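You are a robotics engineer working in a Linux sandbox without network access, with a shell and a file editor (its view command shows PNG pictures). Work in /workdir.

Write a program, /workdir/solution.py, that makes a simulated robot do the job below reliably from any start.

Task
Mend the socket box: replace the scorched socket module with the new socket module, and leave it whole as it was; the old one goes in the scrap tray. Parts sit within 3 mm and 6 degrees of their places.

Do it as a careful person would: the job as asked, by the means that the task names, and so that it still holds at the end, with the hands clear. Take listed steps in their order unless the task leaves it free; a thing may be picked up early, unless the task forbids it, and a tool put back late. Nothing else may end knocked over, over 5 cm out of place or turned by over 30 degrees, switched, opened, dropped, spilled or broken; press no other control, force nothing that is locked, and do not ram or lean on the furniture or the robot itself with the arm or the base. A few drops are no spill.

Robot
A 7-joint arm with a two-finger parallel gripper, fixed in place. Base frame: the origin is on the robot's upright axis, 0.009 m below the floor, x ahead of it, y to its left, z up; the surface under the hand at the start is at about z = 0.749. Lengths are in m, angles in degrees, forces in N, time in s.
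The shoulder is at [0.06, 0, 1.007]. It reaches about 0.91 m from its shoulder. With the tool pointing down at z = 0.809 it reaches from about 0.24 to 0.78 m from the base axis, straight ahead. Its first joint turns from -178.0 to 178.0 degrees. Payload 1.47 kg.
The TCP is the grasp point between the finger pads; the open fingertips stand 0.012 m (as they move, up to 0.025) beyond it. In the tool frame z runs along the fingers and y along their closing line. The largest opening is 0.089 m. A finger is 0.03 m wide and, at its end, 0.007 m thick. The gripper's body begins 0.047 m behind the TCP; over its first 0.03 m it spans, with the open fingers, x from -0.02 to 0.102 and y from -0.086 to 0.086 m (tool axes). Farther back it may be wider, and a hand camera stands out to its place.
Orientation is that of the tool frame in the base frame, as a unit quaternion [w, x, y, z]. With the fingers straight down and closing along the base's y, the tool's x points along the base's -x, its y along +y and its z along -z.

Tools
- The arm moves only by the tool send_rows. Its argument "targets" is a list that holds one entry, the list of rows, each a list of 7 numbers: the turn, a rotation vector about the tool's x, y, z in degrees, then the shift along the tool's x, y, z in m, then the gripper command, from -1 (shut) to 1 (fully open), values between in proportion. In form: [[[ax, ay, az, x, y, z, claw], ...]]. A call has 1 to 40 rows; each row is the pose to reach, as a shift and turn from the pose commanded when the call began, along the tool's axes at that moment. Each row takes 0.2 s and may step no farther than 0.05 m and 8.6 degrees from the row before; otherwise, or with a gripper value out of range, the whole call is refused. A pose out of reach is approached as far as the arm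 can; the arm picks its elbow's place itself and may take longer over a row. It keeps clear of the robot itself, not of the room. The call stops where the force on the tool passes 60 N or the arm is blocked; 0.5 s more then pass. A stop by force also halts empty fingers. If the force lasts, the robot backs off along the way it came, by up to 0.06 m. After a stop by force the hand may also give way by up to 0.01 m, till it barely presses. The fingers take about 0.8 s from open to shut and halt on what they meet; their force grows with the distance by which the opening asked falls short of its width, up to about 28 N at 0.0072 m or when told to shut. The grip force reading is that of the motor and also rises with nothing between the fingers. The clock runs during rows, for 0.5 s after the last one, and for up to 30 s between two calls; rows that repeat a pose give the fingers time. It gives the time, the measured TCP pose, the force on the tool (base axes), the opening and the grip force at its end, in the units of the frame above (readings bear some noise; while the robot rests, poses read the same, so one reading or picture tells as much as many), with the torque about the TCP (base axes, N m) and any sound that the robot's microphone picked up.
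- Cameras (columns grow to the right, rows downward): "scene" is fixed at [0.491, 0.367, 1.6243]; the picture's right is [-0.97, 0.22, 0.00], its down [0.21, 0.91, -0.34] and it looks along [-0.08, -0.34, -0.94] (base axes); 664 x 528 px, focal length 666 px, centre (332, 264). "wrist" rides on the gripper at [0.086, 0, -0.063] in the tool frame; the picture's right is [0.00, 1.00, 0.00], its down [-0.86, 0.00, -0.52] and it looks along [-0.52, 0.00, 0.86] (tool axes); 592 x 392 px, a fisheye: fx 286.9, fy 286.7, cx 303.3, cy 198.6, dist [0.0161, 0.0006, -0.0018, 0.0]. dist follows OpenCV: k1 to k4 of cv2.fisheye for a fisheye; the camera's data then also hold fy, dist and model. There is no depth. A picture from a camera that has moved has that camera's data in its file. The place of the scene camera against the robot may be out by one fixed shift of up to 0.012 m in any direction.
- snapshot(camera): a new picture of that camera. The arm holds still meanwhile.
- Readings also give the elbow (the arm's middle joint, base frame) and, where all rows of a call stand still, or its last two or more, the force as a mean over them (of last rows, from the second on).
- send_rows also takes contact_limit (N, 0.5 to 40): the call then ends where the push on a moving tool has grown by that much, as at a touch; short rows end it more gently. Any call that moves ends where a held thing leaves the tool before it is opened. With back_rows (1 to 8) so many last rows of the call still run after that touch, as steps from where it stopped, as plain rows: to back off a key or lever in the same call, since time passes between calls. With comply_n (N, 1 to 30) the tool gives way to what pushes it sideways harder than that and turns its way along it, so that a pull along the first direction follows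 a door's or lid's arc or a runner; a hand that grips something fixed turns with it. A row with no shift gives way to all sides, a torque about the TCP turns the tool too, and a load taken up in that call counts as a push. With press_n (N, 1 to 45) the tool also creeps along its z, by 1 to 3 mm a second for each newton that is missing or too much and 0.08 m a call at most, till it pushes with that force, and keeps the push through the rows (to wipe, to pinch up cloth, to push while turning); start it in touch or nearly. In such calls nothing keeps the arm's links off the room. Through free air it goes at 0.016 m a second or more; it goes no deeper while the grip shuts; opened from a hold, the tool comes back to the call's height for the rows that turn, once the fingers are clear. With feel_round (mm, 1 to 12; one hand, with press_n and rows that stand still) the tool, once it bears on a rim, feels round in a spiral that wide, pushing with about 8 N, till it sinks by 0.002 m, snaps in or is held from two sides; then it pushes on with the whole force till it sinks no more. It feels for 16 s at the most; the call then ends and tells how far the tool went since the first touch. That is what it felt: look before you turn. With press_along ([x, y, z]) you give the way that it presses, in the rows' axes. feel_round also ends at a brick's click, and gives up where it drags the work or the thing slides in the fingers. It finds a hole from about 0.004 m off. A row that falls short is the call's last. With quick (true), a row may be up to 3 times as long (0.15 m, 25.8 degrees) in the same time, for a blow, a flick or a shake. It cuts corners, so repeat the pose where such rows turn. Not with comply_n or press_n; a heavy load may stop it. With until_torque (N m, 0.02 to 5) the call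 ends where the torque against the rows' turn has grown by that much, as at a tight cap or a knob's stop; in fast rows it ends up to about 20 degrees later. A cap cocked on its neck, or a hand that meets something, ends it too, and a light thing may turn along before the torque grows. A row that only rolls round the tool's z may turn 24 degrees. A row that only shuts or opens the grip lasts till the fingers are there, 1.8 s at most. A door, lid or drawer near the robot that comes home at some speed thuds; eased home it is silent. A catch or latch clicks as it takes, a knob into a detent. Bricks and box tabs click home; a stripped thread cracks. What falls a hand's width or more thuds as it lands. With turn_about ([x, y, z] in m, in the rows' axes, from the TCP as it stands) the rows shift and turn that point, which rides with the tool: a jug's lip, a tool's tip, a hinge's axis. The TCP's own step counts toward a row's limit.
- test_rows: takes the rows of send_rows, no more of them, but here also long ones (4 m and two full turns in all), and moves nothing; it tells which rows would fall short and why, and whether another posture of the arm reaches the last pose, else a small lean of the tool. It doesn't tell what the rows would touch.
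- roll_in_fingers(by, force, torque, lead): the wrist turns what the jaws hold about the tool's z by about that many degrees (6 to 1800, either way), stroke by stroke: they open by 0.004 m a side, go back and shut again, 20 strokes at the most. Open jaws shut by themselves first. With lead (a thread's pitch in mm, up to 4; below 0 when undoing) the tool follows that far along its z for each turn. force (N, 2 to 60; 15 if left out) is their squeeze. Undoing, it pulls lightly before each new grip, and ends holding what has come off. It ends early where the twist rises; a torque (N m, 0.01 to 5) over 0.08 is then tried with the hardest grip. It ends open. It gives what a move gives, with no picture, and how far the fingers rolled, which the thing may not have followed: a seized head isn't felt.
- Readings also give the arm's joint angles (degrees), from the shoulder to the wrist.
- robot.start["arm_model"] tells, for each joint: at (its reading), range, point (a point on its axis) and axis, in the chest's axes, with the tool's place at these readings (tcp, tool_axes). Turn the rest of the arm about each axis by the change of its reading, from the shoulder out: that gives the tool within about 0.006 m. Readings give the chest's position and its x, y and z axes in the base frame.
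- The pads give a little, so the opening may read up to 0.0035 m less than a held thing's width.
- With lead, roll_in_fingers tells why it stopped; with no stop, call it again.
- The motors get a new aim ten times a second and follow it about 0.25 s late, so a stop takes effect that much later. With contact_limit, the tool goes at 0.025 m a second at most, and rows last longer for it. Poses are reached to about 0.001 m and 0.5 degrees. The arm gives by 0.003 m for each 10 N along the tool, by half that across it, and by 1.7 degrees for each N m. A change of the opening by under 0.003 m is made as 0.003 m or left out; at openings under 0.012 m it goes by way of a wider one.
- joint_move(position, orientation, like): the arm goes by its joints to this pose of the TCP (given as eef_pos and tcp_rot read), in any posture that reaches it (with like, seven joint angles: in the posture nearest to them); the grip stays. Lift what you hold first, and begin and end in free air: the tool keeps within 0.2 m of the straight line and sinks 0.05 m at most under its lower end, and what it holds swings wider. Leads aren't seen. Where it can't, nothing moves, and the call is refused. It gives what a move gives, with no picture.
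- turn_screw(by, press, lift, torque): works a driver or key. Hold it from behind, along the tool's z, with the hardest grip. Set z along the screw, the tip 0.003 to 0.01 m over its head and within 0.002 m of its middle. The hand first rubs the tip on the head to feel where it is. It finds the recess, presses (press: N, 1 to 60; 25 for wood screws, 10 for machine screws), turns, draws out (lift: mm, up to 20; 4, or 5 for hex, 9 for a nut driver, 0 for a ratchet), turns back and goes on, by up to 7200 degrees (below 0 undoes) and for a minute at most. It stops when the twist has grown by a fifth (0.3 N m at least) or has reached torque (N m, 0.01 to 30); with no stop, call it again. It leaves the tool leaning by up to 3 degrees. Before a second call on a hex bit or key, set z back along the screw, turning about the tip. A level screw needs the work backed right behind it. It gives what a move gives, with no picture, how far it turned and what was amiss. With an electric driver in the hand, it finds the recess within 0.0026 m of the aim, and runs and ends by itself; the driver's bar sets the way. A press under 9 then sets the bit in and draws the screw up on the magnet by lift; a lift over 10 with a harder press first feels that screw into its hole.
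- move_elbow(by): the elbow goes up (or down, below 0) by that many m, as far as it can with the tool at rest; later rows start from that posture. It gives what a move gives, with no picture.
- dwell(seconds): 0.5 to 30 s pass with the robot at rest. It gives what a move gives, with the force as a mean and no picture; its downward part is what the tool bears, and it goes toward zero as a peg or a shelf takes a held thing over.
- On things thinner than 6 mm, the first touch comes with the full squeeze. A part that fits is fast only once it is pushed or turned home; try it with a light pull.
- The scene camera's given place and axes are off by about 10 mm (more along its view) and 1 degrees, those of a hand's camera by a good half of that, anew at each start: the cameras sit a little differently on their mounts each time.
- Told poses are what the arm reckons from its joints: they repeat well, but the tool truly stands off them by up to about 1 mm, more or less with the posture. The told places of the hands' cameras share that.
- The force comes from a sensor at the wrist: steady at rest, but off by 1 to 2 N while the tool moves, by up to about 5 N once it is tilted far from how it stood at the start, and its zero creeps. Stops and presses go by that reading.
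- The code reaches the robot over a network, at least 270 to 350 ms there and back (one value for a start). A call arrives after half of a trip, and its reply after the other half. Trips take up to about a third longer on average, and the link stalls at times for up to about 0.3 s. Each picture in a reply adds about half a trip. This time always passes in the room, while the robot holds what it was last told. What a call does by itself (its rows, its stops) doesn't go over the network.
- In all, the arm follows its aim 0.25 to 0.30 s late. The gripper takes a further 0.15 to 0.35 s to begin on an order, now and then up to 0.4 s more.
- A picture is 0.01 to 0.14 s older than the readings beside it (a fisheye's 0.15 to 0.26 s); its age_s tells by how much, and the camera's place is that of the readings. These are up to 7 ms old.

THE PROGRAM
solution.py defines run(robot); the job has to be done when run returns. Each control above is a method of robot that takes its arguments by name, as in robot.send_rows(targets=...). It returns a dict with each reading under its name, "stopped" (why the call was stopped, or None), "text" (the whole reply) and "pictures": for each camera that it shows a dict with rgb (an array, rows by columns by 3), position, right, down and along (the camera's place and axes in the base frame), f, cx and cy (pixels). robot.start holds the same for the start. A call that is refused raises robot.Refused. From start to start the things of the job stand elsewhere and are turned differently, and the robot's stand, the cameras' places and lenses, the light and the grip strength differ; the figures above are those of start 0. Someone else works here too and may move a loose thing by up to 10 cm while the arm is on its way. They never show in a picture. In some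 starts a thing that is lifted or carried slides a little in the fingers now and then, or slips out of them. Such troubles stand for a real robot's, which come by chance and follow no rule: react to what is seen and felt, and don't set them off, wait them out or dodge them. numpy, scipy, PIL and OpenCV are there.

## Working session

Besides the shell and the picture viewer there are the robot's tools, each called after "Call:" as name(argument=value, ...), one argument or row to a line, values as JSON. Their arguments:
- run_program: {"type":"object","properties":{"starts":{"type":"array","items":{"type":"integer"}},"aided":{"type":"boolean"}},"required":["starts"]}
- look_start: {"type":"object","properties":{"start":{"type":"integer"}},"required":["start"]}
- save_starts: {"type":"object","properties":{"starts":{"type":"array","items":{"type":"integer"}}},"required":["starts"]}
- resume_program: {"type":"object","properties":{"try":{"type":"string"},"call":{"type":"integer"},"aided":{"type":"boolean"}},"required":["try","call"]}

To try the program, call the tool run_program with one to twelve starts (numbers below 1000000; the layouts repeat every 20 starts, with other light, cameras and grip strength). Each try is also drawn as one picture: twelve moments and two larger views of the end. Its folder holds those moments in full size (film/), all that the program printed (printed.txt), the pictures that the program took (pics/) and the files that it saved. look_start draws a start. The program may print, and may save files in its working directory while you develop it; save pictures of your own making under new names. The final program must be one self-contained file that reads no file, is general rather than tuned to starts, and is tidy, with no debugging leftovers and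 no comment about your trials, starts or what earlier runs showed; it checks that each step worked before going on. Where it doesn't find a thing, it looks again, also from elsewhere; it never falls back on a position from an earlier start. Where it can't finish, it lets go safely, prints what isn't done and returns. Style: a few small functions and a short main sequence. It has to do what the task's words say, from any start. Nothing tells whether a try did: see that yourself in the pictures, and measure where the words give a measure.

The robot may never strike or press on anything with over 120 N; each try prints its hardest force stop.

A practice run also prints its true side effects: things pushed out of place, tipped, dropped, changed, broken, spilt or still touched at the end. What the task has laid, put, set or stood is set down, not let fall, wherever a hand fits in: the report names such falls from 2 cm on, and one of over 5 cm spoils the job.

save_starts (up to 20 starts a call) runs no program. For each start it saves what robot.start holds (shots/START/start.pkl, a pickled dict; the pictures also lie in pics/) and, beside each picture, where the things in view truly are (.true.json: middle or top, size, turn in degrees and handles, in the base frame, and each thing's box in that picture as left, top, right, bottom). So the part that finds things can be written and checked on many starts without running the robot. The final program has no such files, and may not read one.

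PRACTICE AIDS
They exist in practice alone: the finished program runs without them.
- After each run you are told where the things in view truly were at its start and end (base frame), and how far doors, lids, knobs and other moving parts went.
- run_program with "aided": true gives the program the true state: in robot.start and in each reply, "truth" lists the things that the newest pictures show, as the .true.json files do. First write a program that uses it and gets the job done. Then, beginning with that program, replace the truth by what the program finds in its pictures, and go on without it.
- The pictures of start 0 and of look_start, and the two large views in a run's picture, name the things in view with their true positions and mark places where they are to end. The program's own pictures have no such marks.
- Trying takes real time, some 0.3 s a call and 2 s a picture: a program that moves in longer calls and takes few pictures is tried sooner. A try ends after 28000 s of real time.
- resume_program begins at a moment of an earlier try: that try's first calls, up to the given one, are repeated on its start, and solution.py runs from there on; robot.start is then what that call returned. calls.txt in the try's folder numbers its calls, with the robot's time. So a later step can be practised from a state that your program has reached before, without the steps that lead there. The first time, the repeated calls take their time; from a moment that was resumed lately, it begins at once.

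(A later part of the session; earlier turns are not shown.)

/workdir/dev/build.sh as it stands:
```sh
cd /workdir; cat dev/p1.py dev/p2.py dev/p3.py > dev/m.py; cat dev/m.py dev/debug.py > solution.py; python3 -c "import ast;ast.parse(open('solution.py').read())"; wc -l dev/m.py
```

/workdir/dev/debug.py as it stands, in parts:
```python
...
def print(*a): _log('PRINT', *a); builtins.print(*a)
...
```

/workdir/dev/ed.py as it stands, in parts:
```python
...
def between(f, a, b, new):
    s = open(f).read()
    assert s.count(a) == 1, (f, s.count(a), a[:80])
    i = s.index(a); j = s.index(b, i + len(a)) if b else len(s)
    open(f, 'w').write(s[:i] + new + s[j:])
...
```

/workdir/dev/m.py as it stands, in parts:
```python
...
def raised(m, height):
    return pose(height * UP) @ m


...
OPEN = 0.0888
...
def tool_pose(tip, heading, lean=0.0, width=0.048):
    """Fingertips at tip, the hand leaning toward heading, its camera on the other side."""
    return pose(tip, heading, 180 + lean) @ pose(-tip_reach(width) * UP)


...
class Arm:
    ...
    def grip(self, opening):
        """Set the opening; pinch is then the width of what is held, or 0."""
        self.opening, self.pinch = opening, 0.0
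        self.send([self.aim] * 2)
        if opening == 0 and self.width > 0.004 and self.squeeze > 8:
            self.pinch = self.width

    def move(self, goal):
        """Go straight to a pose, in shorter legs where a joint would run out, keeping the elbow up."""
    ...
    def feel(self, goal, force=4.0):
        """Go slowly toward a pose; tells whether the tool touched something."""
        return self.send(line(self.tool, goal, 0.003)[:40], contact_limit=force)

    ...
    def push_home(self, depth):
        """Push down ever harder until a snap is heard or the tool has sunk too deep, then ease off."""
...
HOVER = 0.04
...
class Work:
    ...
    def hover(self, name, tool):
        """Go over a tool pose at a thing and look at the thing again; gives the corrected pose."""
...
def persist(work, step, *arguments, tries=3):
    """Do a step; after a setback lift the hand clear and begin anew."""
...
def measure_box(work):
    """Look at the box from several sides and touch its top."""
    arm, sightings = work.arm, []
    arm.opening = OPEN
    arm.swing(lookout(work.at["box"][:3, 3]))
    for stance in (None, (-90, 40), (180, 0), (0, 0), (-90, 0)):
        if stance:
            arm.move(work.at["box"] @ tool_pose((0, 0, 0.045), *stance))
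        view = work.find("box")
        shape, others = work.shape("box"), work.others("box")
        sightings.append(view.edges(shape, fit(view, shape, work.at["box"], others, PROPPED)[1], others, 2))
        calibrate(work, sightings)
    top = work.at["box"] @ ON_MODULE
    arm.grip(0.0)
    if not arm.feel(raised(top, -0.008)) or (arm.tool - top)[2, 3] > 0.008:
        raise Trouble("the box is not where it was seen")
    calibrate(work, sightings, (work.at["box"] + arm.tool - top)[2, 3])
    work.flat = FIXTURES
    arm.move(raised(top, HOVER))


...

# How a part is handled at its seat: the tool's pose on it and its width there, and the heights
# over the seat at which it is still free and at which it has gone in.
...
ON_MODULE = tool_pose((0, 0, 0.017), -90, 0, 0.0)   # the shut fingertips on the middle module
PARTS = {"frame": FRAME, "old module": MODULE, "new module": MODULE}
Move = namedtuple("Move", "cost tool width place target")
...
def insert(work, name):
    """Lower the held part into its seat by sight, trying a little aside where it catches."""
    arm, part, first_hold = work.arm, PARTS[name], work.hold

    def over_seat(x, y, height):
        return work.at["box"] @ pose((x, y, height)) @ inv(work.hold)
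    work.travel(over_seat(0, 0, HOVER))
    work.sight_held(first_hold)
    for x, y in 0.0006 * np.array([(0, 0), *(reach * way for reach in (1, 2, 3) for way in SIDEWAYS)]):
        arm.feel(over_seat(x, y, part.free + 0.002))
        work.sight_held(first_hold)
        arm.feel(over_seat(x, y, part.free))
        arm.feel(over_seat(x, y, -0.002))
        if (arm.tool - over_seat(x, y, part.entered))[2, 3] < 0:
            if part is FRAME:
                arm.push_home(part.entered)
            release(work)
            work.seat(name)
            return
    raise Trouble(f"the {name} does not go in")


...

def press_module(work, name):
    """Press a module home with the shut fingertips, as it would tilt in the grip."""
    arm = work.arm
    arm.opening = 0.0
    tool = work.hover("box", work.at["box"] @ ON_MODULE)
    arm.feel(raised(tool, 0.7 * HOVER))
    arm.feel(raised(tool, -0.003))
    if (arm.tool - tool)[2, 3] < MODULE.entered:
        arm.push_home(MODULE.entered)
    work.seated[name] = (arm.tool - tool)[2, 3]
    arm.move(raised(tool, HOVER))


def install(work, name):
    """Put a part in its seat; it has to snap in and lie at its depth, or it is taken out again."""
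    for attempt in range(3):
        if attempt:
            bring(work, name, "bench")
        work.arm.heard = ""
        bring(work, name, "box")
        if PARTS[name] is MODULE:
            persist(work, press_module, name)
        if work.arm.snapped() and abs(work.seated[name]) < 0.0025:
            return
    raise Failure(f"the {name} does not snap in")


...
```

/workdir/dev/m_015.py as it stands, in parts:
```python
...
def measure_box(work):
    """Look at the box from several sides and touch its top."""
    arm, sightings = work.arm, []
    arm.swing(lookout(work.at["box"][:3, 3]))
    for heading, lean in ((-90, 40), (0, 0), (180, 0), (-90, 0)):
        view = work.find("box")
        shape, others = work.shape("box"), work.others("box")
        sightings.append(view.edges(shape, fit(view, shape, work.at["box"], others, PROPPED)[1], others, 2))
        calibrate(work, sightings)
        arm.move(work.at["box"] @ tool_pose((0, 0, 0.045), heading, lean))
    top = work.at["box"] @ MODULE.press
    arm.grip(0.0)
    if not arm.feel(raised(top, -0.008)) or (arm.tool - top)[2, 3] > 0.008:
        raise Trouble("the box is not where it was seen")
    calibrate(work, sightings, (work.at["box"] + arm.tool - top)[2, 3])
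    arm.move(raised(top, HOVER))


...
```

```bash
cd /workdir && cat dev/debug.py dev/brief.sh dev/seg.sh dev/ed.py; ls runs | tail -30; head -12 runs/022_start10/log.txt
```

```text
# ======== development recorder ========
import io, pickle, builtins, time, traceback
_LOG, _SHOTS, _W, _N = io.StringIO(), [], [], [0]
def _log(*a): builtins.print(*a, file=_LOG)
def print(*a): _log('PRINT', *a); builtins.print(*a)
def _p(m): return '%s y%.1f tilt%.1f' % (np.round(m[:3, 3] * 1000, 1).tolist(), yaw_of(m), np.degrees(np.arccos(np.clip(m[2, 2], -1, 1))))
def _d(m): return '%s %s' % (np.round(m[:3, 3] * 1000, 2).tolist(), np.round(turn_of(m), 2).tolist())
class _Rec:
    def __init__(s, r): s.r, s.start, s.Refused, s.t = r, r.start, r.Refused, 0
    def __getattr__(s, n):
        def f(**k):
            _N[0] += 1
            rep = getattr(s.r, n)(**k); w = _W[0]
            if n == 'snapshot':
                _SHOTS.append(dict(rep['pictures'][k['camera']], tool=View(rep['pictures'][k['camera']]).told @ w.camera_to_tool, bench=w.bench, width=w.arm.width, at=dict(w.at), mount=w.mount, seated=dict(w.seated), held=w.held, hold=w.hold, clutter=w.clutter, call=_N[0], truth={t['name']: t for t in rep.get('truth') or []}))
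                _log('  #%d shot %d' % (_N[0], len(_SHOTS) - 1))
            elif n == 'test_rows':
                if 'would fall short' in rep: _log('  #%d SHORT' % _N[0], rep['text'][:200])
            else:
                s.t = rep['clock']
                extra = [(a, b) for a, b in rep.items() if a == 'heard' or 'out of reach' in a]
                _log('  #%d t%.0f' % (_N[0], s.t), {a: b for a, b in k.items() if a in ('press_n', 'contact_limit')} or '', rep['eef_pos'], 'F', rep['wrist_force'], 'M', rep['moment'], 'w', rep['width'], 'g', rep['grip_force'], (rep['stopped'] or '').replace('the force on the tool changed by as much as was asked', 'touch')[:60].split(';')[0], extra or '', 'elbow %.2f' % rep['elbow'][2], n if n != 'send_rows' else '', np.round(rep['joint angles']).astype(int).tolist())
            return rep
        return f
def _wrap(owner, name, after=None, before=None):
    d = globals() if owner is None else None
    f = d[name] if d else getattr(owner, name)
    def g(*a, **k):
        if before: _log(before(*a, **k))
        r = f(*a, **k)
        if after: _log(after(r, *a, **k))
        return r
    if d: d[name] = g
    else: setattr(owner, name, g)
_FITS = []
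_fit = fit
def fit(*a):
    r = _fit(*a); _FITS.append(r[0] - 0.1 * (a[4] is PROPPED)); return r
def _fits():
    r = 'best %.2f of %d first %s' % (max(_FITS + [0]), len(_FITS), np.round(_FITS[:4], 2).tolist()); _FITS.clear(); return r
_wrap(Work, '__init__', lambda r, w, *a: _W.append(w) or '')
_wrap(Work, 'locate', lambda r, w, v, n, *x: 'LOCATE %s %s %s %s' % (n, r, _fits(), _p(w.at[n]) if r else ''))
_wrap(Work, 'sight_held', lambda r, w, h: 'SIGHT %s in box %s | change of hold %s' % (w.held, _d(inv(w.at['box']) @ w.arm.tool @ w.hold), _d(inv(h) @ w.hold)))
_wrap(Arm, 'feel', lambda r, a, g, *x: '    feel %s %s' % (r, np.round(((a.tool - g) @ [0, 0, 0.023, 1])[:3] * 1000, 2).tolist()))
_wrap(None, 'calibrate', lambda r, w, *a: 'CALIB %s mount %s' % (_p(w.at['box']), _d(w.mount)))
_wrap(None, 'pick', before=lambda w, n, m: 'PICK %s cost %.1f lean %.0f turn %.0f w %.3f -> %s %s' % (n, m.cost, lean_of(m.tool), wrist_turn(m.tool), m.width, m.place, _p(inv(w.at['box']) @ m.target)))
_wrap(None, 'insert', before=lambda w, n: 'INSERT ' + n)
_wrap(None, 'set_down', before=lambda w, n, m: 'SETDOWN ' + n)
_wrap(None, 'press_module', lambda r, w, n: 'PRESSED %s %s %.1f' % (n, r, 1000 * w.seated[n]), lambda w, n: 'PRESS ' + n)
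_wrap(Work, 'seat', lambda r, w, n: 'SEAT %s %.1f %s' % (n, 1000 * w.seated[n], w.arm.heard))
_run = run
def run(robot):
    t = time.process_time()
    try:
        _run(_Rec(robot))
    except Exception:
        _log(traceback.format_exc()); raise
    finally:
        _log('CPU %.0f' % (time.process_time() - t))
        pickle.dump(_SHOTS, open('shots.pkl', 'wb')); open('log.txt', 'w').write(_LOG.getvalue())
for r in "$@"; do echo "== $r"; grep -v '^ \|^CALIB\|^$\|^SETTLE True\|^SETDOWN\|^PRESS \|^INSERT' runs/$r/log.txt | awk 'BEGIN{p=0} /LOCATE tray/{p=1} p' | grep -v 'LOCATE box True best 0.[5-9]' | sed 's/ first \[[^]]*\]//; s/change of hold/dh/; s/new module/new/; s/old module/old/; s/ True best//' | cut -c1-170; grep -c "SHORT" runs/$r/log.txt; done
# seg.sh run startpattern endpattern [nth]
awk -v a="$2" -v b="$3" -v n="${4:-1}" '$0~a{c++; if(c==n)p=1} p{print} p&&$0~b{exit}' runs/$1/log.txt | sed 's/elbow.*//; s/ first \[[^]]*\]//; s/contact_limit/lim/; s/change of hold/dh/' | cut -c1-190
def sub(f, a, b):
    s = open(f).read()
    assert s.count(a) == 1, (f, s.count(a), a[:80])
    open(f, 'w').write(s.replace(a, b))
def between(f, a, b, new):
    s = open(f).read()
    assert s.count(a) == 1, (f, s.count(a), a[:80])
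    i = s.index(a); j = s.index(b, i + len(a)) if b else len(s)
    open(f, 'w').write(s[:i] + new + s[j:])
P1, P2, P3, D = 'dev/p1.py', 'dev/p2.py', 'dev/p3.py', 'dev/debug.py'
013_start0
013_start1
013_start11
013_start12
013_start2
013_start3
013_start4
013_start9
014_start0
015_start0
015_start4
016_start0
016_start11
016_start2
017_start0
018_start11
018_start2
018_start9
019_start2
020_start1
020_start3
020_start5
020_start6
020_start7
020_start8
021_start8
022_start1
022_start10
022_start12
022_start8

LOCATE box True best 0.58 of 4 first [0.05, -0.04, 0.22, 0.58] [588.2, 24.7, 797.2] y-81.2 tilt1.2
  #1 t5  [0.5389, 0.0224, 1.0001] F [-0.1, 0.6, -0.3] M [-0.09, -0.03, -0.04] w 0.0888 g 0.1   elbow 1.29 joint_move [48, -21, -43, 136, -25, 37, 18]
  #2 shot 0
LOCATE box True best 0.55 of 10 first [0.02, -0.09, 0.01, -0.08] [601.5, 9.1, 810.3] y-81.7 tilt0.6
CALIB [600.0, 9.4, 810.4] y-81.6 tilt0.0 mount [0.04, -0.13, -0.0] [-0.31, -0.1, -0.01]
  #4 t11  [0.5851, 0.0069, 0.8722] F [0.5, 0.0, -1.1] M [0.02, -0.04, 0.0] w 0.0888 g 0.1   elbow 1.29  [133, -11, -132, 146, 5, -14, -17]
  #5 shot 1
LOCATE box True best 0.55 of 11 first [0.55, 0.48, 0.39, 0.48] [601.1, 12.1, 810.2] y-81.9 tilt0.2
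CALIB [597.1, 14.0, 812.8] y-81.0 tilt0.0 mount [-1.06, 3.02, -3.01] [-0.35, -0.73, -0.81]
  #7 t20  [0.5967, 0.014, 0.8805] F [-0.2, 0.2, -0.6] M [-0.05, -0.02, 0.0] w 0.0888 g 0.0   elbow 1.12  [158, -62, -119, 59, 129, -83, -72]
  #8 t22  [0.5969, 0.0139, 0.8808] F [0.1, 0.1, -0.4] M [-0.02, 0.01, 0.0] w 0.0888 g 0.1  [('out of reach, approached as far as the arm can', 'row 1')] elbow 1.14 move_elbow [165, -56, -140, 57, 146, -77, -80]
```

```bash
cd /workdir && sh dev/seg.sh 022_start1 "^INSERT frame" "^SEAT" 1; ls shots/1; cat shots/1/pics/*scene.true.json | head -120
```

```text
INSERT frame
  #187 t286  [0.247, 0.5095, 0.88] F [0.4, -0.6, -0.5] M [0.09, 0.06, 0.0] w 0.06 g 28.0   
  #189 t289  [0.4891, 0.4892, 0.8789] F [-0.1, -0.1, 0.1] M [0.02, -0.01, 0.0] w 0.06 g 27.5   
  #190 t291  [0.4895, 0.4899, 0.8794] F [0.1, -0.7, 0.1] M [0.1, 0.03, 0.01] w 0.06 g 27.1  [('out of reach, approached as far as the arm can', 'row 1')] 
  #191 shot 17
LOCATE box True best 0.63 of 3 [489.2, 489.9, 816.7] y-47.1 tilt0.2
SIGHT frame in box [-0.25, -0.13, 39.69] [0.24, 0.0, 0.09] | dh [-0.06, -0.74, -0.17] [0.13, 0.13, -0.02]
  #192 t294 {'lim': 4.0} [0.4894, 0.4897, 0.8498] F [0.2, -0.5, -0.1] M [0.07, 0.03, 0.01] w 0.06 g 27.4   
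    feel False [-0.16, -0.22, -0.51]
  #193 shot 18
LOCATE box True best 0.56 of 5 [489.3, 490.0, 817.0] y-47.0 tilt0.4
SIGHT frame in box [0.03, -0.42, 9.78] [0.12, -0.12, 0.12] | dh [0.34, -0.85, -0.51] [0.18, -0.11, 0.14]
  #194 t297 {'lim': 4.0} [0.4895, 0.4896, 0.8488] F [0.2, -0.5, 0.0] M [0.07, 0.03, 0.01] w 0.06 g 27.6   
    feel False [-0.27, -0.83, -0.17]
  #195 t299 {'lim': 4.0} [0.4898, 0.49, 0.8416] F [0.0, -0.8, 0.7] M [0.06, 0.0, 0.01] w 0.06 g 27.6 stopped in row 4: touch  
    feel True [-0.04, -0.43, 3.63]
  #196 t301 {'press_n': 10} [0.4899, 0.4899, 0.8411] F [-1.3, -1.8, 9.7] M [-0.04, 0.0, 0.0] w 0.06 g 27.7   
  #197 t303 {'press_n': 16} [0.4898, 0.49, 0.8411] F [-1.4, -3.1, 15.6] M [-0.13, 0.11, 0.02] w 0.06 g 27.5   
  #198 t305 {'press_n': 24} [0.4895, 0.4897, 0.8394] F [0.1, -1.1, 21.0] M [-0.01, 0.13, 0.01] w 0.06 g 27.9   
  #199 t307 {'press_n': 32} [0.489, 0.4893, 0.8112] F [2.6, 1.8, 14.8] M [0.07, 0.09, 0.01] w 0.0596 g 25.5   
  #200 t309 {'press_n': 1} [0.4883, 0.4887, 0.8114] F [2.7, 2.4, 1.3] M [0.15, 0.03, 0.01] w 0.0592 g 24.8   
  #201 t311  [0.4884, 0.4888, 0.8114] F [0.2, -0.7, 0.0] M [0.11, 0.03, 0.0] w 0.0732 g 0.0   
  #203 t313  [0.487, 0.487, 0.8491] F [-0.2, -0.8, -0.8] M [0.14, -0.04, 0.0] w 0.0732 g 0.1   
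SEAT frame 0.0 
pics
start.pkl
{"time_s": 0.0, "things": [{"name": "switch module", "centre": [0.47, 0.509, 0.819], "size": [0.025, 0.048, 0.03], "yaw": -47.0, "tilt": 0, "foot_top_z": [0.803, 0.834], "box": [456, 305, 486, 328]}, {"name": "new socket module", "centre": [0.443, 0.276, 0.755], "size": [0.025, 0.048, 0.03], "yaw": 12.0, "tilt": 90, "foot_top_z": [0.743, 0.768], "box": [319, 364, 349, 395]}, {"name": "lamp module", "centre": [0.507, 0.471, 0.819], "size": [0.025, 0.048, 0.03], "yaw": -47.0, "tilt": 0, "foot_top_z": [0.803, 0.834], "box": [448, 336, 478, 359]}, {"name": "cover frame", "centre": [0.489, 0.49, 0.824], "size": [0.104, 0.06, 0.015], "yaw": -47.0, "tilt": 0, "foot_top_z": [0.817, 0.832], "box": [440, 297, 493, 370]}, {"name": "scorched socket module", "centre": [0.489, 0.49, 0.819], "size": [0.025, 0.048, 0.03], "yaw": -47.0, "tilt": 0, "foot_top_z": [0.803, 0.834], "box": [452, 320, 482, 343]}, {"name": "mod scrap", "top": [0.343, 0.645, 0.747], "size": [0.089, 0.124], "yaw": -47.0}, {"name": "socket block", "centre": [0.489, 0.49, 0.78], "size": [0.25, 0.14, 0.074], "yaw": -47.0, "tilt": 0, "foot_top_z": [0.743, 0.817], "box": [398, 258, 522, 429]}, {"name": "scrap tray", "centre": [0.343, 0.645, 0.755], "size": [0.095, 0.13, 0.025], "yaw": -47.0, "tilt": 0, "foot_top_z": [0.743, 0.768], "box": [448, 195, 534, 266]}, {"name": "rubber damper", "centre": [0.625, 0.279, 0.748], "size": [0.014, 0.014, 0.01], "yaw": 133.0, "tilt": 0, "foot_top_z": [0.743, 0.753], "box": [387, 476, 396, 485]}]}
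```

```bash
cd /workdir && cat > dev/joints.py <<'E'
import re,sys,glob,numpy as np
for f in sorted(sum((glob.glob('runs/%s*/log.txt'%a) for a in sys.argv[1:]),[])):
    J=[eval(m.group(1)) for l in open(f) for m in [re.search(r'(\[(?:-?\d+, ){6}-?\d+\])\s*$',l)] if m]
    if J:
        J=np.array(J); print(f[5:-8].ljust(14),len(J),' '.join('%4d..%-4d'%(a,b) for a,b in zip(J.min(0),J.max(0))))
E
python3 dev/joints.py 01 02; sed -n 1,60p runs/022_start10/log.txt | cut -c1-220; sh dev/seg.sh 020_start1 "^PRESS frame" "^PRESSED" 1
```

```text
016_start0     1   47..47    -22..-22   -36..-36   138..138   -22..-22    36..36     16..16  
016_start11    1   -8..-8     15..15     51..51    108..108   -19..-19    38..38     13..13  
016_start2     1   34..34    -35..-35   -42..-42   144..144   -37..-37    43..43     27..27  
017_start0     122    4..75    -32..41    -78..10    101..147   -63..66    -18..102  -166..122 
018_start11    170  -21..46     -5..64      1..58     60..135   -81..33      2..88   -135..135 
018_start2     152 -140..66    -39..100   -92..152    69..179   -90..27    -17..100  -102..155 
018_start9     158  -72..96    -38..71   -113..69     63..150   -30..68    -12..102  -168..118 
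020_start1     286    5..102    -2..55    -37..48     54..129   -67..46      4..86   -107..142 
020_start3     179   -7..40    -40..41    -49..25     88..163  -143..61     -5..87   -172..145 
020_start5     156  -21..70    -18..53    -24..52     53..144   -51..47    -15..102  -155..132 
020_start6     166  -30..59     -3..48    -30..50     52..136   -82..21      4..87   -135..148 
020_start7     131   27..138   -59..60   -146..-22   101..168   -40..60    -12..86   -150..121 
020_start8     362   29..87    -14..49    -31..45     80..138   -57..51     -7..81   -115..151 
022_start1     185    5..101    -2..55    -36..49     54..128   -69..44      3..87   -107..143 
022_start10    33   48..173   -62..-11  -160..-43    42..147   -25..164   -94..37   -176..18  
022_start12    129   24..146   -22..58    -82..33     61..139   -54..45    -14..88   -125..152 
022_start8     289   -8..86    -35..57    -34..48     52..152   -85..41     -8..106  -142..164 

LOCATE box True best 0.58 of 4 first [0.05, -0.04, 0.22, 0.58] [588.2, 24.7, 797.2] y-81.2 tilt1.2
  #1 t5  [0.5389, 0.0224, 1.0001] F [-0.1, 0.6, -0.3] M [-0.09, -0.03, -0.04] w 0.0888 g 0.1   elbow 1.29 joint_move [48, -21, -43, 136, -25, 37, 18]
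  #2 shot 0
LOCATE box True best 0.55 of 10 first [0.02, -0.09, 0.01, -0.08] [601.5, 9.1, 810.3] y-81.7 tilt0.6
CALIB [600.0, 9.4, 810.4] y-81.6 tilt0.0 mount [0.04, -0.13, -0.0] [-0.31, -0.1, -0.01]
  #4 t11  [0.5851, 0.0069, 0.8722] F [0.5, 0.0, -1.1] M [0.02, -0.04, 0.0] w 0.0888 g 0.1   elbow 1.29  [133, -11, -132, 146, 5, -14, -17]
  #5 shot 1
LOCATE box True best 0.55 of 11 first [0.55, 0.48, 0.39, 0.48] [601.1, 12.1, 810.2] y-81.9 tilt0.2
CALIB [597.1, 14.0, 812.8] y-81.0 tilt0.0 mount [-1.06, 3.02, -3.01] [-0.35, -0.73, -0.81]
  #7 t20  [0.5967, 0.014, 0.8805] F [-0.2, 0.2, -0.6] M [-0.05, -0.02, 0.0] w 0.0888 g 0.0   elbow 1.12  [158, -62, -119, 59, 129, -83, -72]
  #8 t22  [0.5969, 0.0139, 0.8808] F [0.1, 0.1, -0.4] M [-0.02, 0.01, 0.0] w 0.0888 g 0.1  [('out of reach, approached as far as the arm can', 'row 1')] elbow 1.14 move_elbow [165, -56, -140, 57, 146, -77, -80]
  #9 shot 2
LOCATE box True best 0.47 of 13 first [0.38, 0.47, 0.05, 0.47] [590.9, 12.9, 810.3] y-81.0 tilt0.0
CALIB [593.3, 16.7, 811.5] y-81.3 tilt0.0 mount [-4.07, 6.36, -2.38] [-0.39, -0.74, -0.57]
  #10 SHORT would fall short: row 16, 17, 18, 19, 20, 21, 22 (row 16: joint 6, 7 at its end (1 is at the shoulder); short by 0.001 m and 7.0 degrees; another posture of the arm reaches the last pose)
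  #11 t27  [0.597, 0.0139, 0.8809] F [-0.2, 0.4, -0.3] M [-0.06, -0.03, 0.0] w 0.0888 g 0.0  [('out of reach, approached as far as the arm can', 'row 1')] elbow 1.15 move_elbow [171, -53, -154, 55, 159, -75, -86]
  #13 t31  [0.5952, 0.0158, 0.8799] F [0.5, 0.0, -0.3] M [0.0, 0.06, 0.0] w 0.0888 g 0.0   elbow 1.12  [159, -61, -121, 59, 131, -82, -170]
  #14 t32  [0.595, 0.0153, 0.8798] F [0.2, 0.5, -0.1] M [-0.08, 0.02, -0.01] w 0.0888 g 0.0  [('out of reach, approached as far as the arm can', 'row 1')] elbow 1.13 move_elbow [161, -59, -128, 58, 137, -80, -172]
  #15 SHORT would fall short: row 3, 4, 5, 6, 7, 8, 9, 10, 11, 12 (row 3: joint 6, 7 at its end (1 is at the shoulder); short by 0.001 m and 5.0 degrees; another posture of the arm reaches the last pose)
  #16 t34  [0.5951, 0.0155, 0.8799] F [0.1, 0.3, -0.1] M [-0.04, 0.01, 0.0] w 0.0888 g 0.0  [('out of reach, approached as far as the arm can', 'row 1')] elbow 1.14 move_elbow [163, -57, -133, 58, 141, -78, -174]
  #17 SHORT would fall short: row 3, 4, 5, 6, 7 (row 3: joint 6, 7 at its end (1 is at the shoulder); short by 0.001 m and 5.0 degrees; another posture of the arm reaches the last pose)
  #18 t35  [0.595, 0.0155, 0.8797] F [0.0, 0.2, -0.3] M [-0.03, 0.0, 0.0] w 0.0888 g 0.1  [('out of reach, approached as far as the arm can', 'row 1')] elbow 1.14 move_elbow [163, -57, -133, 58, 141, -78, -174]
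  #19 SHORT would fall short: row 3, 4 (row 3: joint 6, 7 at its end (1 is at the shoulder); short by 0.001 m and 5.0 degrees; another posture of the arm reaches the last pose)
  #20 t37  [0.595, 0.0155, 0.8797] F [0.1, 0.1, -0.2] M [-0.01, 0.02, 0.0] w 0.0888 g 0.1  [('out of reach, approached as far as the arm can', 'row 1')] elbow 1.14 move_elbow [163, -57, -133, 58, 141, -78, -174]
PRINT Setback: a pose is out of reach.
  #22 t38  [0.5948, 0.0152, 0.9194] F [0.4, 0.3, -0.5] M [-0.05, 0.04, 0.0] w 0.0888 g 0.1   elbow 1.14  [164, -57, -130, 52, 140, -85, -175]
  #23 t43  [0.5438, 0.0151, 0.9996] F [-0.3, 0.6, -0.4] M [-0.08, -0.08, -0.04] w 0.0888 g 0.1   elbow 1.30 joint_move [48, -20, -44, 135, -25, 36, 18]
  #24 shot 3
LOCATE box True best 0.65 of 3 first [0.37, 0.65, 0.55] [593.3, 17.2, 812.1] y-81.2 tilt0.1
CALIB [599.7, 10.5, 810.7] y-81.7 tilt0.0 mount [-0.62, 0.56, -0.07] [-0.25, -0.1, -0.01]
  #26 t47  [0.5843, 0.008, 0.8727] F [-0.4, 0.0, -0.4] M [0.01, -0.08, -0.02] w 0.0888 g 0.1   elbow 1.29  [131, -12, -131, 147, 5, -14, -17]
  #27 shot 4
LOCATE box True best 0.55 of 11 first [0.55, 0.51, 0.42, 0.51] [600.3, 13.0, 810.4] y-81.9 tilt0.2
CALIB [596.9, 14.2, 812.4] y-81.1 tilt0.0 mount [-1.02, 2.97, -2.59] [-0.37, -0.71, -0.72]
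  #29 t56  [0.5966, 0.0146, 0.8806] F [0.3, 0.2, -0.2] M [-0.02, 0.03, 0.0] w 0.0888 g 0.1   elbow 1.12  [158, -62, -118, 59, 128, -83, -71]
  #30 t58  [0.5968, 0.0146, 0.8802] F [0.3, 0.4, 0.1] M [-0.05, 0.04, 0.0] w 0.0888 g 0.1  [('out of reach, approached as far as the arm can', 'row 1')] elbow 1.15 move_elbow [173, -53, -160, 55, 164, -75, -89]
  #31 shot 5
LOCATE box True best 0.49 of 11 first [0.42, 0.14, 0.03, 0.14] [590.1, 12.8, 809.8] y-81.1 tilt0.0
CALIB [592.9, 17.3, 810.6] y-81.3 tilt0.0 mount [-4.54, 6.68, -1.33] [-0.39, -0.69, -0.47]
  #32 SHORT would fall short: row 16, 17, 18, 19, 20, 21, 22 (row 16: joint 6, 7 at its end (1 is at the shoulder); short by 0.001 m and 7.0 degrees; another posture of the arm reaches the last pose)
  #33 t63  [0.5967, 0.0147, 0.8802] F [0.4, 0.3, 0.1] M [-0.05, 0.06, -0.01] w 0.0888 g 0.1  [('out of reach, approached as far as the arm can', 'row 1')] elbow 1.15 move_elbow [173, -53, -160, 55, 163, -75, -89]
  #35 t67  [0.5944, 0.0157, 0.8791] F [0.0, 0.5, 0.0] M [-0.09, -0.02, 0.0] w 0.0888 g 0.1   elbow 1.12  [159, -61, -121, 59, 130, -82, -169]
  #36 t68  [0.5945, 0.0154, 0.8793] F [-0.1, 0.4, -0.3] M [-0.06, -0.01, 0.01] w 0.0888 g 0.1  [('out of reach, approached as far as the arm can', 'row 1')] elbow 1.13 move_elbow [161, -59, -127, 58, 136, -80, -172]
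  #37 SHORT would fall short: row 3, 4, 5, 6, 7, 8, 9, 10, 11, 12 (row 3: joint 6, 7 at its end (1 is at the shoulder); short by 0.001 m and 4.0 degrees; another posture of the arm reaches the last pose)
  #38 t69  [0.5944, 0.0155, 0.8792] F [0.0, 0.3, -0.3] M [-0.05, -0.01, 0.01] w 0.0888 g 0.1  [('out of reach, approached as far as the arm can', 'row 1')] elbow 1.13 move_elbow [161, -59, -127, 58, 136, -80, -172]
  #39 SHORT would fall short: row 3, 4, 5, 6, 7 (row 3: joint 6, 7 at its end (1 is at the shoulder); short by 0.001 m and 4.0 degrees; another posture of the arm reaches the last pose)
  #40 t71  [0.5944, 0.0155, 0.8792] F [0.0, 0.3, -0.3] M [-0.05, 0.0, 0.0] w 0.0888 g 0.0  [('out of reach, approached as far as the arm can', 'row 1')] elbow 1.13 move_elbow [161, -59, -127, 58, 136, -80, -172]
  #41 SHORT would fall short: row 3, 4 (row 3: joint 6, 7 at its end (1 is at the shoulder); short by 0.001 m and 4.0 degrees; another posture of the arm reaches the last pose)
  #42 t72  [0.5944, 0.0155, 0.8792] F [-0.1, 0.3, -0.3] M [-0.05, -0.02, 0.0] w 0.0888 g 0.0  [('out of reach, approached as far as the arm can', 'row 1')] elbow 1.13 move_elbow [161, -59, -127, 58, 136, -80, -172]
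PRINT Setback: a pose is out of reach.
  #44 t74  [0.5949, 0.0161, 0.9189] F [0.2, 0.7, -0.6] M [-0.11, 0.01, 0.0] w 0.0888 g 0.1   elbow 1.13  [162, -59, -124, 52, 135, -87, -173]
  #45 t79  [0.543, 0.0152, 0.9995] F [0.0, 0.4, -0.9] M [-0.07, -0.08, -0.03] w 0.0888 g 0.1   elbow 1.29 joint_move [48, -20, -44, 135, -24, 36, 18]
  #46 shot 6
LOCATE box True best 0.66 of 3 first [0.38, 0.66, 0.55] [592.6, 17.4, 811.1] y-81.3 tilt0.1
CALIB [599.2, 10.6, 810.5] y-81.7 tilt0.0 mount [-0.63, 0.57, 0.01] [-0.29, -0.1, -0.01]
  #48 t83  [0.5845, 0.0082, 0.8728] F [0.2, 0.6, -0.8] M [-0.06, -0.06, -0.06] w 0.0888 g 0.1   elbow 1.29  [134, -11, -133, 147, 6, -14, -17]
  #49 shot 7
LOCATE box True best 0.55 of 11 first [0.55, 0.51, 0.41, 0.51] [600.2, 12.5, 810.1] y-81.9 tilt0.2
CALIB [598.0, 13.9, 813.1] y-81.2 tilt0.0 mount [-1.3, 2.01, -3.3] [-0.31, -0.59, -0.57]
PRESS frame
  #225 t320  [0.4892, 0.4909, 0.8947] F [0.2, -0.3, -0.7] M [0.05, 0.03, 0.01] w 0.0472   
  #227 t322  [0.489, 0.491, 0.8946] F [0.3, -0.8, -0.2] M [0.12, 0.05, 0.01] w 0.0472   
  #228 shot 20
LOCATE box True best 0.78 of 1 [489.6, 490.4, 816.8] y-47.6 tilt0.1
  #229 t325 {'lim': 4.0} [0.4894, 0.4899, 0.8631] F [0.4, -0.5, -0.3] M [0.08, 0.06, 0.01] w 0.0472   
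    feel False [-0.15, -0.42, 0.31]
  #230 t326 {'lim': 4.0} [0.4893, 0.4913, 0.8628] F [0.1, -0.8, 0.0] M [0.12, 0.01, 0.01] w 0.0472   
    feel False [-0.08, 0.9, 0.01]
  #231 t328 {'lim': 4.0} [0.49, 0.4892, 0.8629] F [-0.1, -0.7, 0.2] M [0.09, -0.01, 0.01] w 0.0472   
    feel False [0.51, -1.1, 0.11]
  #232 t329 {'lim': 4.0} [0.4891, 0.4912, 0.8623] F [0.0, -0.7, -0.1] M [0.1, 0.01, 0.0] w 0.0472   
    feel False [-0.49, 0.69, -0.49]
SETTLE True [-0.49, 0.69, -0.49]
  #233 t331 {'lim': 4.0} [0.4897, 0.4912, 0.8568] F [-0.2, -0.8, 0.7] M [0.12, -0.01, 0.01] w 0.0472 stopped in row 4: touch  
    feel True [0.28, 0.72, 5.01]
  #234 t333 {'press_n': 12} [0.4903, 0.492, 0.8559] F [-1.3, -1.2, 12.0] M [-0.02, 0.15, 0.05] w 0.0484   
  #235 t335 {'press_n': 22} [0.4908, 0.4924, 0.8561] F [-1.4, -2.8, 21.7] M [-0.03, 0.23, 0.02] w 0.046   
  #236 t338 {'press_n': 32} [0.4904, 0.4924, 0.8551] F [-2.6, -4.0, 34.4] M [-0.14, 0.21, 0.01] w 0.0488   
  #237 t340 {'press_n': 40} [0.4892, 0.491, 0.8356] F [3.9, 3.7, 21.8] M [0.14, -0.01, 0.03] w 0.084   
  #238 t342 {'press_n': 45} [0.4885, 0.4902, 0.8306] F [2.0, 1.4, 11.0] M [0.06, 0.06, 0.0] w 0.0775 stopped in row 4: the held thing left the tool  
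  #239 t344 {'press_n': 45} [0.4892, 0.4908, 0.8127] F [-7.5, -10.9, 35.9] M [0.11, -0.08, 0.01] w 0.0916   
  #240 t346 {'press_n': 1} [0.4865, 0.4879, 0.8214] F [-1.5, -3.8, 11.1] M [0.16, 0.07, 0.02] w 0.0853   
  #242 t348  [0.4877, 0.4895, 0.8741] F [0.2, -0.4, -0.3] M [0.06, 0.03, 0.0] w 0.0476 stopped in row 3: the held thing left the tool  
PRINT Setback: the arm met something.
  #244 t349  [0.4876, 0.4888, 0.9134] F [0.0, 0.0, -1.0] M [0.01, 0.01, 0.01] w 0.0472   
PRESS frame
  #246 t351  [0.4899, 0.4905, 0.9142] F [0.4, -0.4, -0.4] M [0.07, 0.06, 0.0] w 0.0472   
  #248 t352  [0.4897, 0.4914, 0.8959] F [0.4, -0.1, -0.3] M [0.03, 0.04, 0.01] w 0.0472   
  #249 shot 21
LOCATE box True best 0.34 of 6 [485.3, 485.4, 815.3] y-47.8 tilt0.3
  #250 t358 {'lim': 4.0} [0.4855, 0.4851, 0.8614] F [0.4, -0.1, 0.0] M [0.02, 0.06, 0.01] w 0.0472   
    feel False [0.13, -0.17, 0.09]
SETTLE True [0.13, -0.17, 0.09]
  #251 t360 {'lim': 4.0} [0.4855, 0.4854, 0.8567] F [-0.5, -0.7, 0.8] M [0.06, -0.01, 0.0] w 0.0472 stopped in row 4: touch  
    feel True [-0.04, 0.2, 6.4]
  #252 t362 {'press_n': 12} [0.4864, 0.4863, 0.857] F [0.5, -1.3, 12.1] M [0.02, -0.02, 0.0] w 0.0428   
  #253 t364 {'press_n': 22} [0.4868, 0.4872, 0.8564] F [-0.9, -2.0, 21.5] M [-0.14, 0.11, 0.01] w 0.0448   
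  #254 t368 {'press_n': 32} [0.4873, 0.4875, 0.855] F [-1.8, -2.6, 33.3] M [-0.15, 0.12, 0.04] w 0.0496   
  #255 t370 {'press_n': 40} [0.4879, 0.488, 0.8541] F [-0.4, -1.4, 41.1] M [-0.07, 0.17, 0.05] w 0.0512   
  #256 t373 {'press_n': 45} [0.4889, 0.4888, 0.8563] F [0.3, -0.8, 3.3] M [0.05, 0.0, 0.0] w 0.0452 stopped in row 6: the arm was blocked (hand on something out  
  #257 t374 {'press_n': 45} [0.4884, 0.4894, 0.8576] F [-0.8, -1.8, 1.2] M [0.15, -0.01, 0.0] w 0.044 stopped in row 3: the held thing left the tool  
  #258 t377 {'press_n': 1} [0.4886, 0.4895, 0.8572] F [0.0, -1.2, 1.8] M [0.14, 0.03, 0.0] w 0.0467   
  #260 t378  [0.4865, 0.4853, 0.8928] F [0.4, -0.7, -0.4] M [0.12, 0.05, 0.01] w 0.0467   
PRESSED frame False 3.9
```

```bash
cd /workdir && cp dev/m.py dev/m_022.py && cat > /tmp/e.py <<'E'
import sys; sys.path.insert(0,'dev'); from ed import *
between(P3, "# How a part is handled at its seat", "PARTS = {", '''# How a part is handled at its seat: the tool's pose and opening to hold it and to press on it, and
# the heights over the seat at which it is still free and at which it has gone in.
Part = namedtuple("Part", "grip width press spread free entered")
FRAME = Part(tool_pose((0, 0, 0.002), 0, 0, 0.06), 0.06,
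             tool_pose((0, 0, 0.015), -90, 0, OPEN), OPEN, 0.009, 0.0038)
# Only a corner of each finger fits on a module without pinching its neighbours.
MODULE = Part(tool_pose((-0.0093, 0, 0.0108), 0, 35), 0.048,
              tool_pose((0, 0, 0.017), -90, 0, 0.0), 0.0, 0.021, 0.0148)
''')
sub(P3, 'work.at["box"] @ ON_MODULE\n    arm.grip', 'work.at["box"] @ MODULE.press\n    arm.grip')
sub(P3, '''            if part is FRAME:
                arm.push_home(part.entered)
''', '')
between(P3, "def press_module", "def install", '''def press(work, name):
    """Press a part home with the fingertips, as it would tilt or slide in the grip."""
    arm, part = work.arm, PARTS[name]
    arm.opening = part.spread
    tool = work.hover("box", work.at["box"] @ part.press)
    arm.feel(raised(tool, 0.7 * HOVER))
    arm.feel(raised(tool, -0.003))
    if (arm.tool - tool)[2, 3] < part.entered:
        arm.push_home(part.entered)
    work.seated[name] = (arm.tool - tool)[2, 3]
    arm.move(raised(tool, HOVER))


''')
sub(P3, '''        if PARTS[name] is MODULE:
            persist(work, press_module, name)
''', '''        persist(work, press, name)
''')
sub(P3, "(None, (-90, 40), (180, 0), (0, 0), (-90, 0))", "(None, (180, 35), (180, 0), (0, 0), (-90, 0))")
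sub(D, "'press_module'", "'press'")
E
python3 /tmp/e.py && sh dev/build.sh
```

```text
987 dev/m.py
```

Call:
run_program(
  starts=[1,10],
  aided=true,
)

```text
start 1: the program ran to its end; ended at 345 s after 228 calls; force stops 1, the hardest at 94 N; side effects: none; picture: runs/023_start1/film.png
truly, at the start (base frame, m): switch module middle [0.47, 0.509, 0.819], turned -47.0 degrees; new socket module middle [0.443, 0.276, 0.755], turned 12.0 degrees; lamp module middle [0.507, 0.471, 0.819], turned -47.0 degrees; cover frame middle [0.489, 0.49, 0.824], turned -47.0 degrees; scorched socket module middle [0.489, 0.49, 0.819], turned -47.0 degrees; mod scrap top [0.343, 0.645, 0.747], turned -47.0 degrees; socket block middle [0.489, 0.49, 0.78], turned -47.0 degrees; scrap tray middle [0.343, 0.645, 0.755], turned -47.0 degrees; rubber damper middle [0.625, 0.279, 0.748], turned 133.0 degrees
truly, at the end (base frame, m): switch module middle [0.469, 0.509, 0.819], turned -47.0 degrees; new socket module middle [0.488, 0.489, 0.818], turned -47.0 degrees; lamp module middle [0.506, 0.47, 0.819], turned -47.0 degrees; cover frame middle [0.488, 0.49, 0.824], turned -47.0 degrees; scorched socket module middle [0.343, 0.646, 0.762], turned -47.0 degrees; mod scrap top [0.343, 0.646, 0.747], turned -47.0 degrees; socket block middle [0.488, 0.49, 0.78], turned -47.0 degrees; scrap tray middle [0.343, 0.646, 0.755], turned -47.0 degrees; rubber damper middle [0.669, 0.32, 0.748], turned 133.0 degrees; rubber damper middle [0.625, 0.279, 0.748], turned 133.0 degrees; rubber damper middle [0.703, 0.284, 0.748], turned 133.0 degrees; rubber damper middle [0.659, 0.243, 0.748], turned 133.0 degrees; square fan middle [0.763, 0.199,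 0.755], turned -44.0 degrees
The socket box is mended.

start 10: the program ran to its end; ended at 335 s after 237 calls; force stops 0; side effects: none; picture: runs/023_start10/film.png
truly, at the start (base frame, m): switch module middle [0.589, 0.043, 0.813], turned -81.0 degrees; new socket module middle [0.483, -0.07, 0.749], turned 161.0 degrees; lamp module middle [0.597, -0.01, 0.813], turned -81.0 degrees; cover frame middle [0.593, 0.016, 0.818], turned -81.0 degrees; scorched socket module middle [0.593, 0.016, 0.813], turned -81.0 degrees; mod scrap top [0.561, 0.227, 0.741], turned -81.0 degrees; scrap tray middle [0.561, 0.227, 0.749], turned -81.0 degrees; socket block middle [0.593, 0.016, 0.774], turned -81.0 degrees
truly, at the end (base frame, m): switch module middle [0.589, 0.042, 0.813], turned -81.0 degrees; new socket module middle [0.593, 0.016, 0.813], turned -81.0 degrees; lamp module middle [0.597, -0.011, 0.813], turned -81.0 degrees; cover frame middle [0.592, 0.016, 0.818], turned -81.0 degrees; scorched socket module middle [0.561, 0.227, 0.756], turned -82.0 degrees; mod scrap top [0.561, 0.227, 0.741], turned -81.0 degrees; socket block middle [0.592, 0.016, 0.774], turned -81.0 degrees; scrap tray middle [0.561, 0.227, 0.749], turned -81.0 degrees; rubber damper middle [0.645, -0.225, 0.742], turned 99.0 degrees; rubber damper middle [0.586, -0.235, 0.742], turned 99.0 degrees; rubber damper middle [0.653, -0.275, 0.742], turned 99.0 degrees; rubber damper middle [0.593, -0.284, 0.742], turned 99.0 degrees
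Setback: the new module is not where it was.
Setback: the frame is not where it was.
Setback: the frame is not where it was.
The socket box is mended.
```

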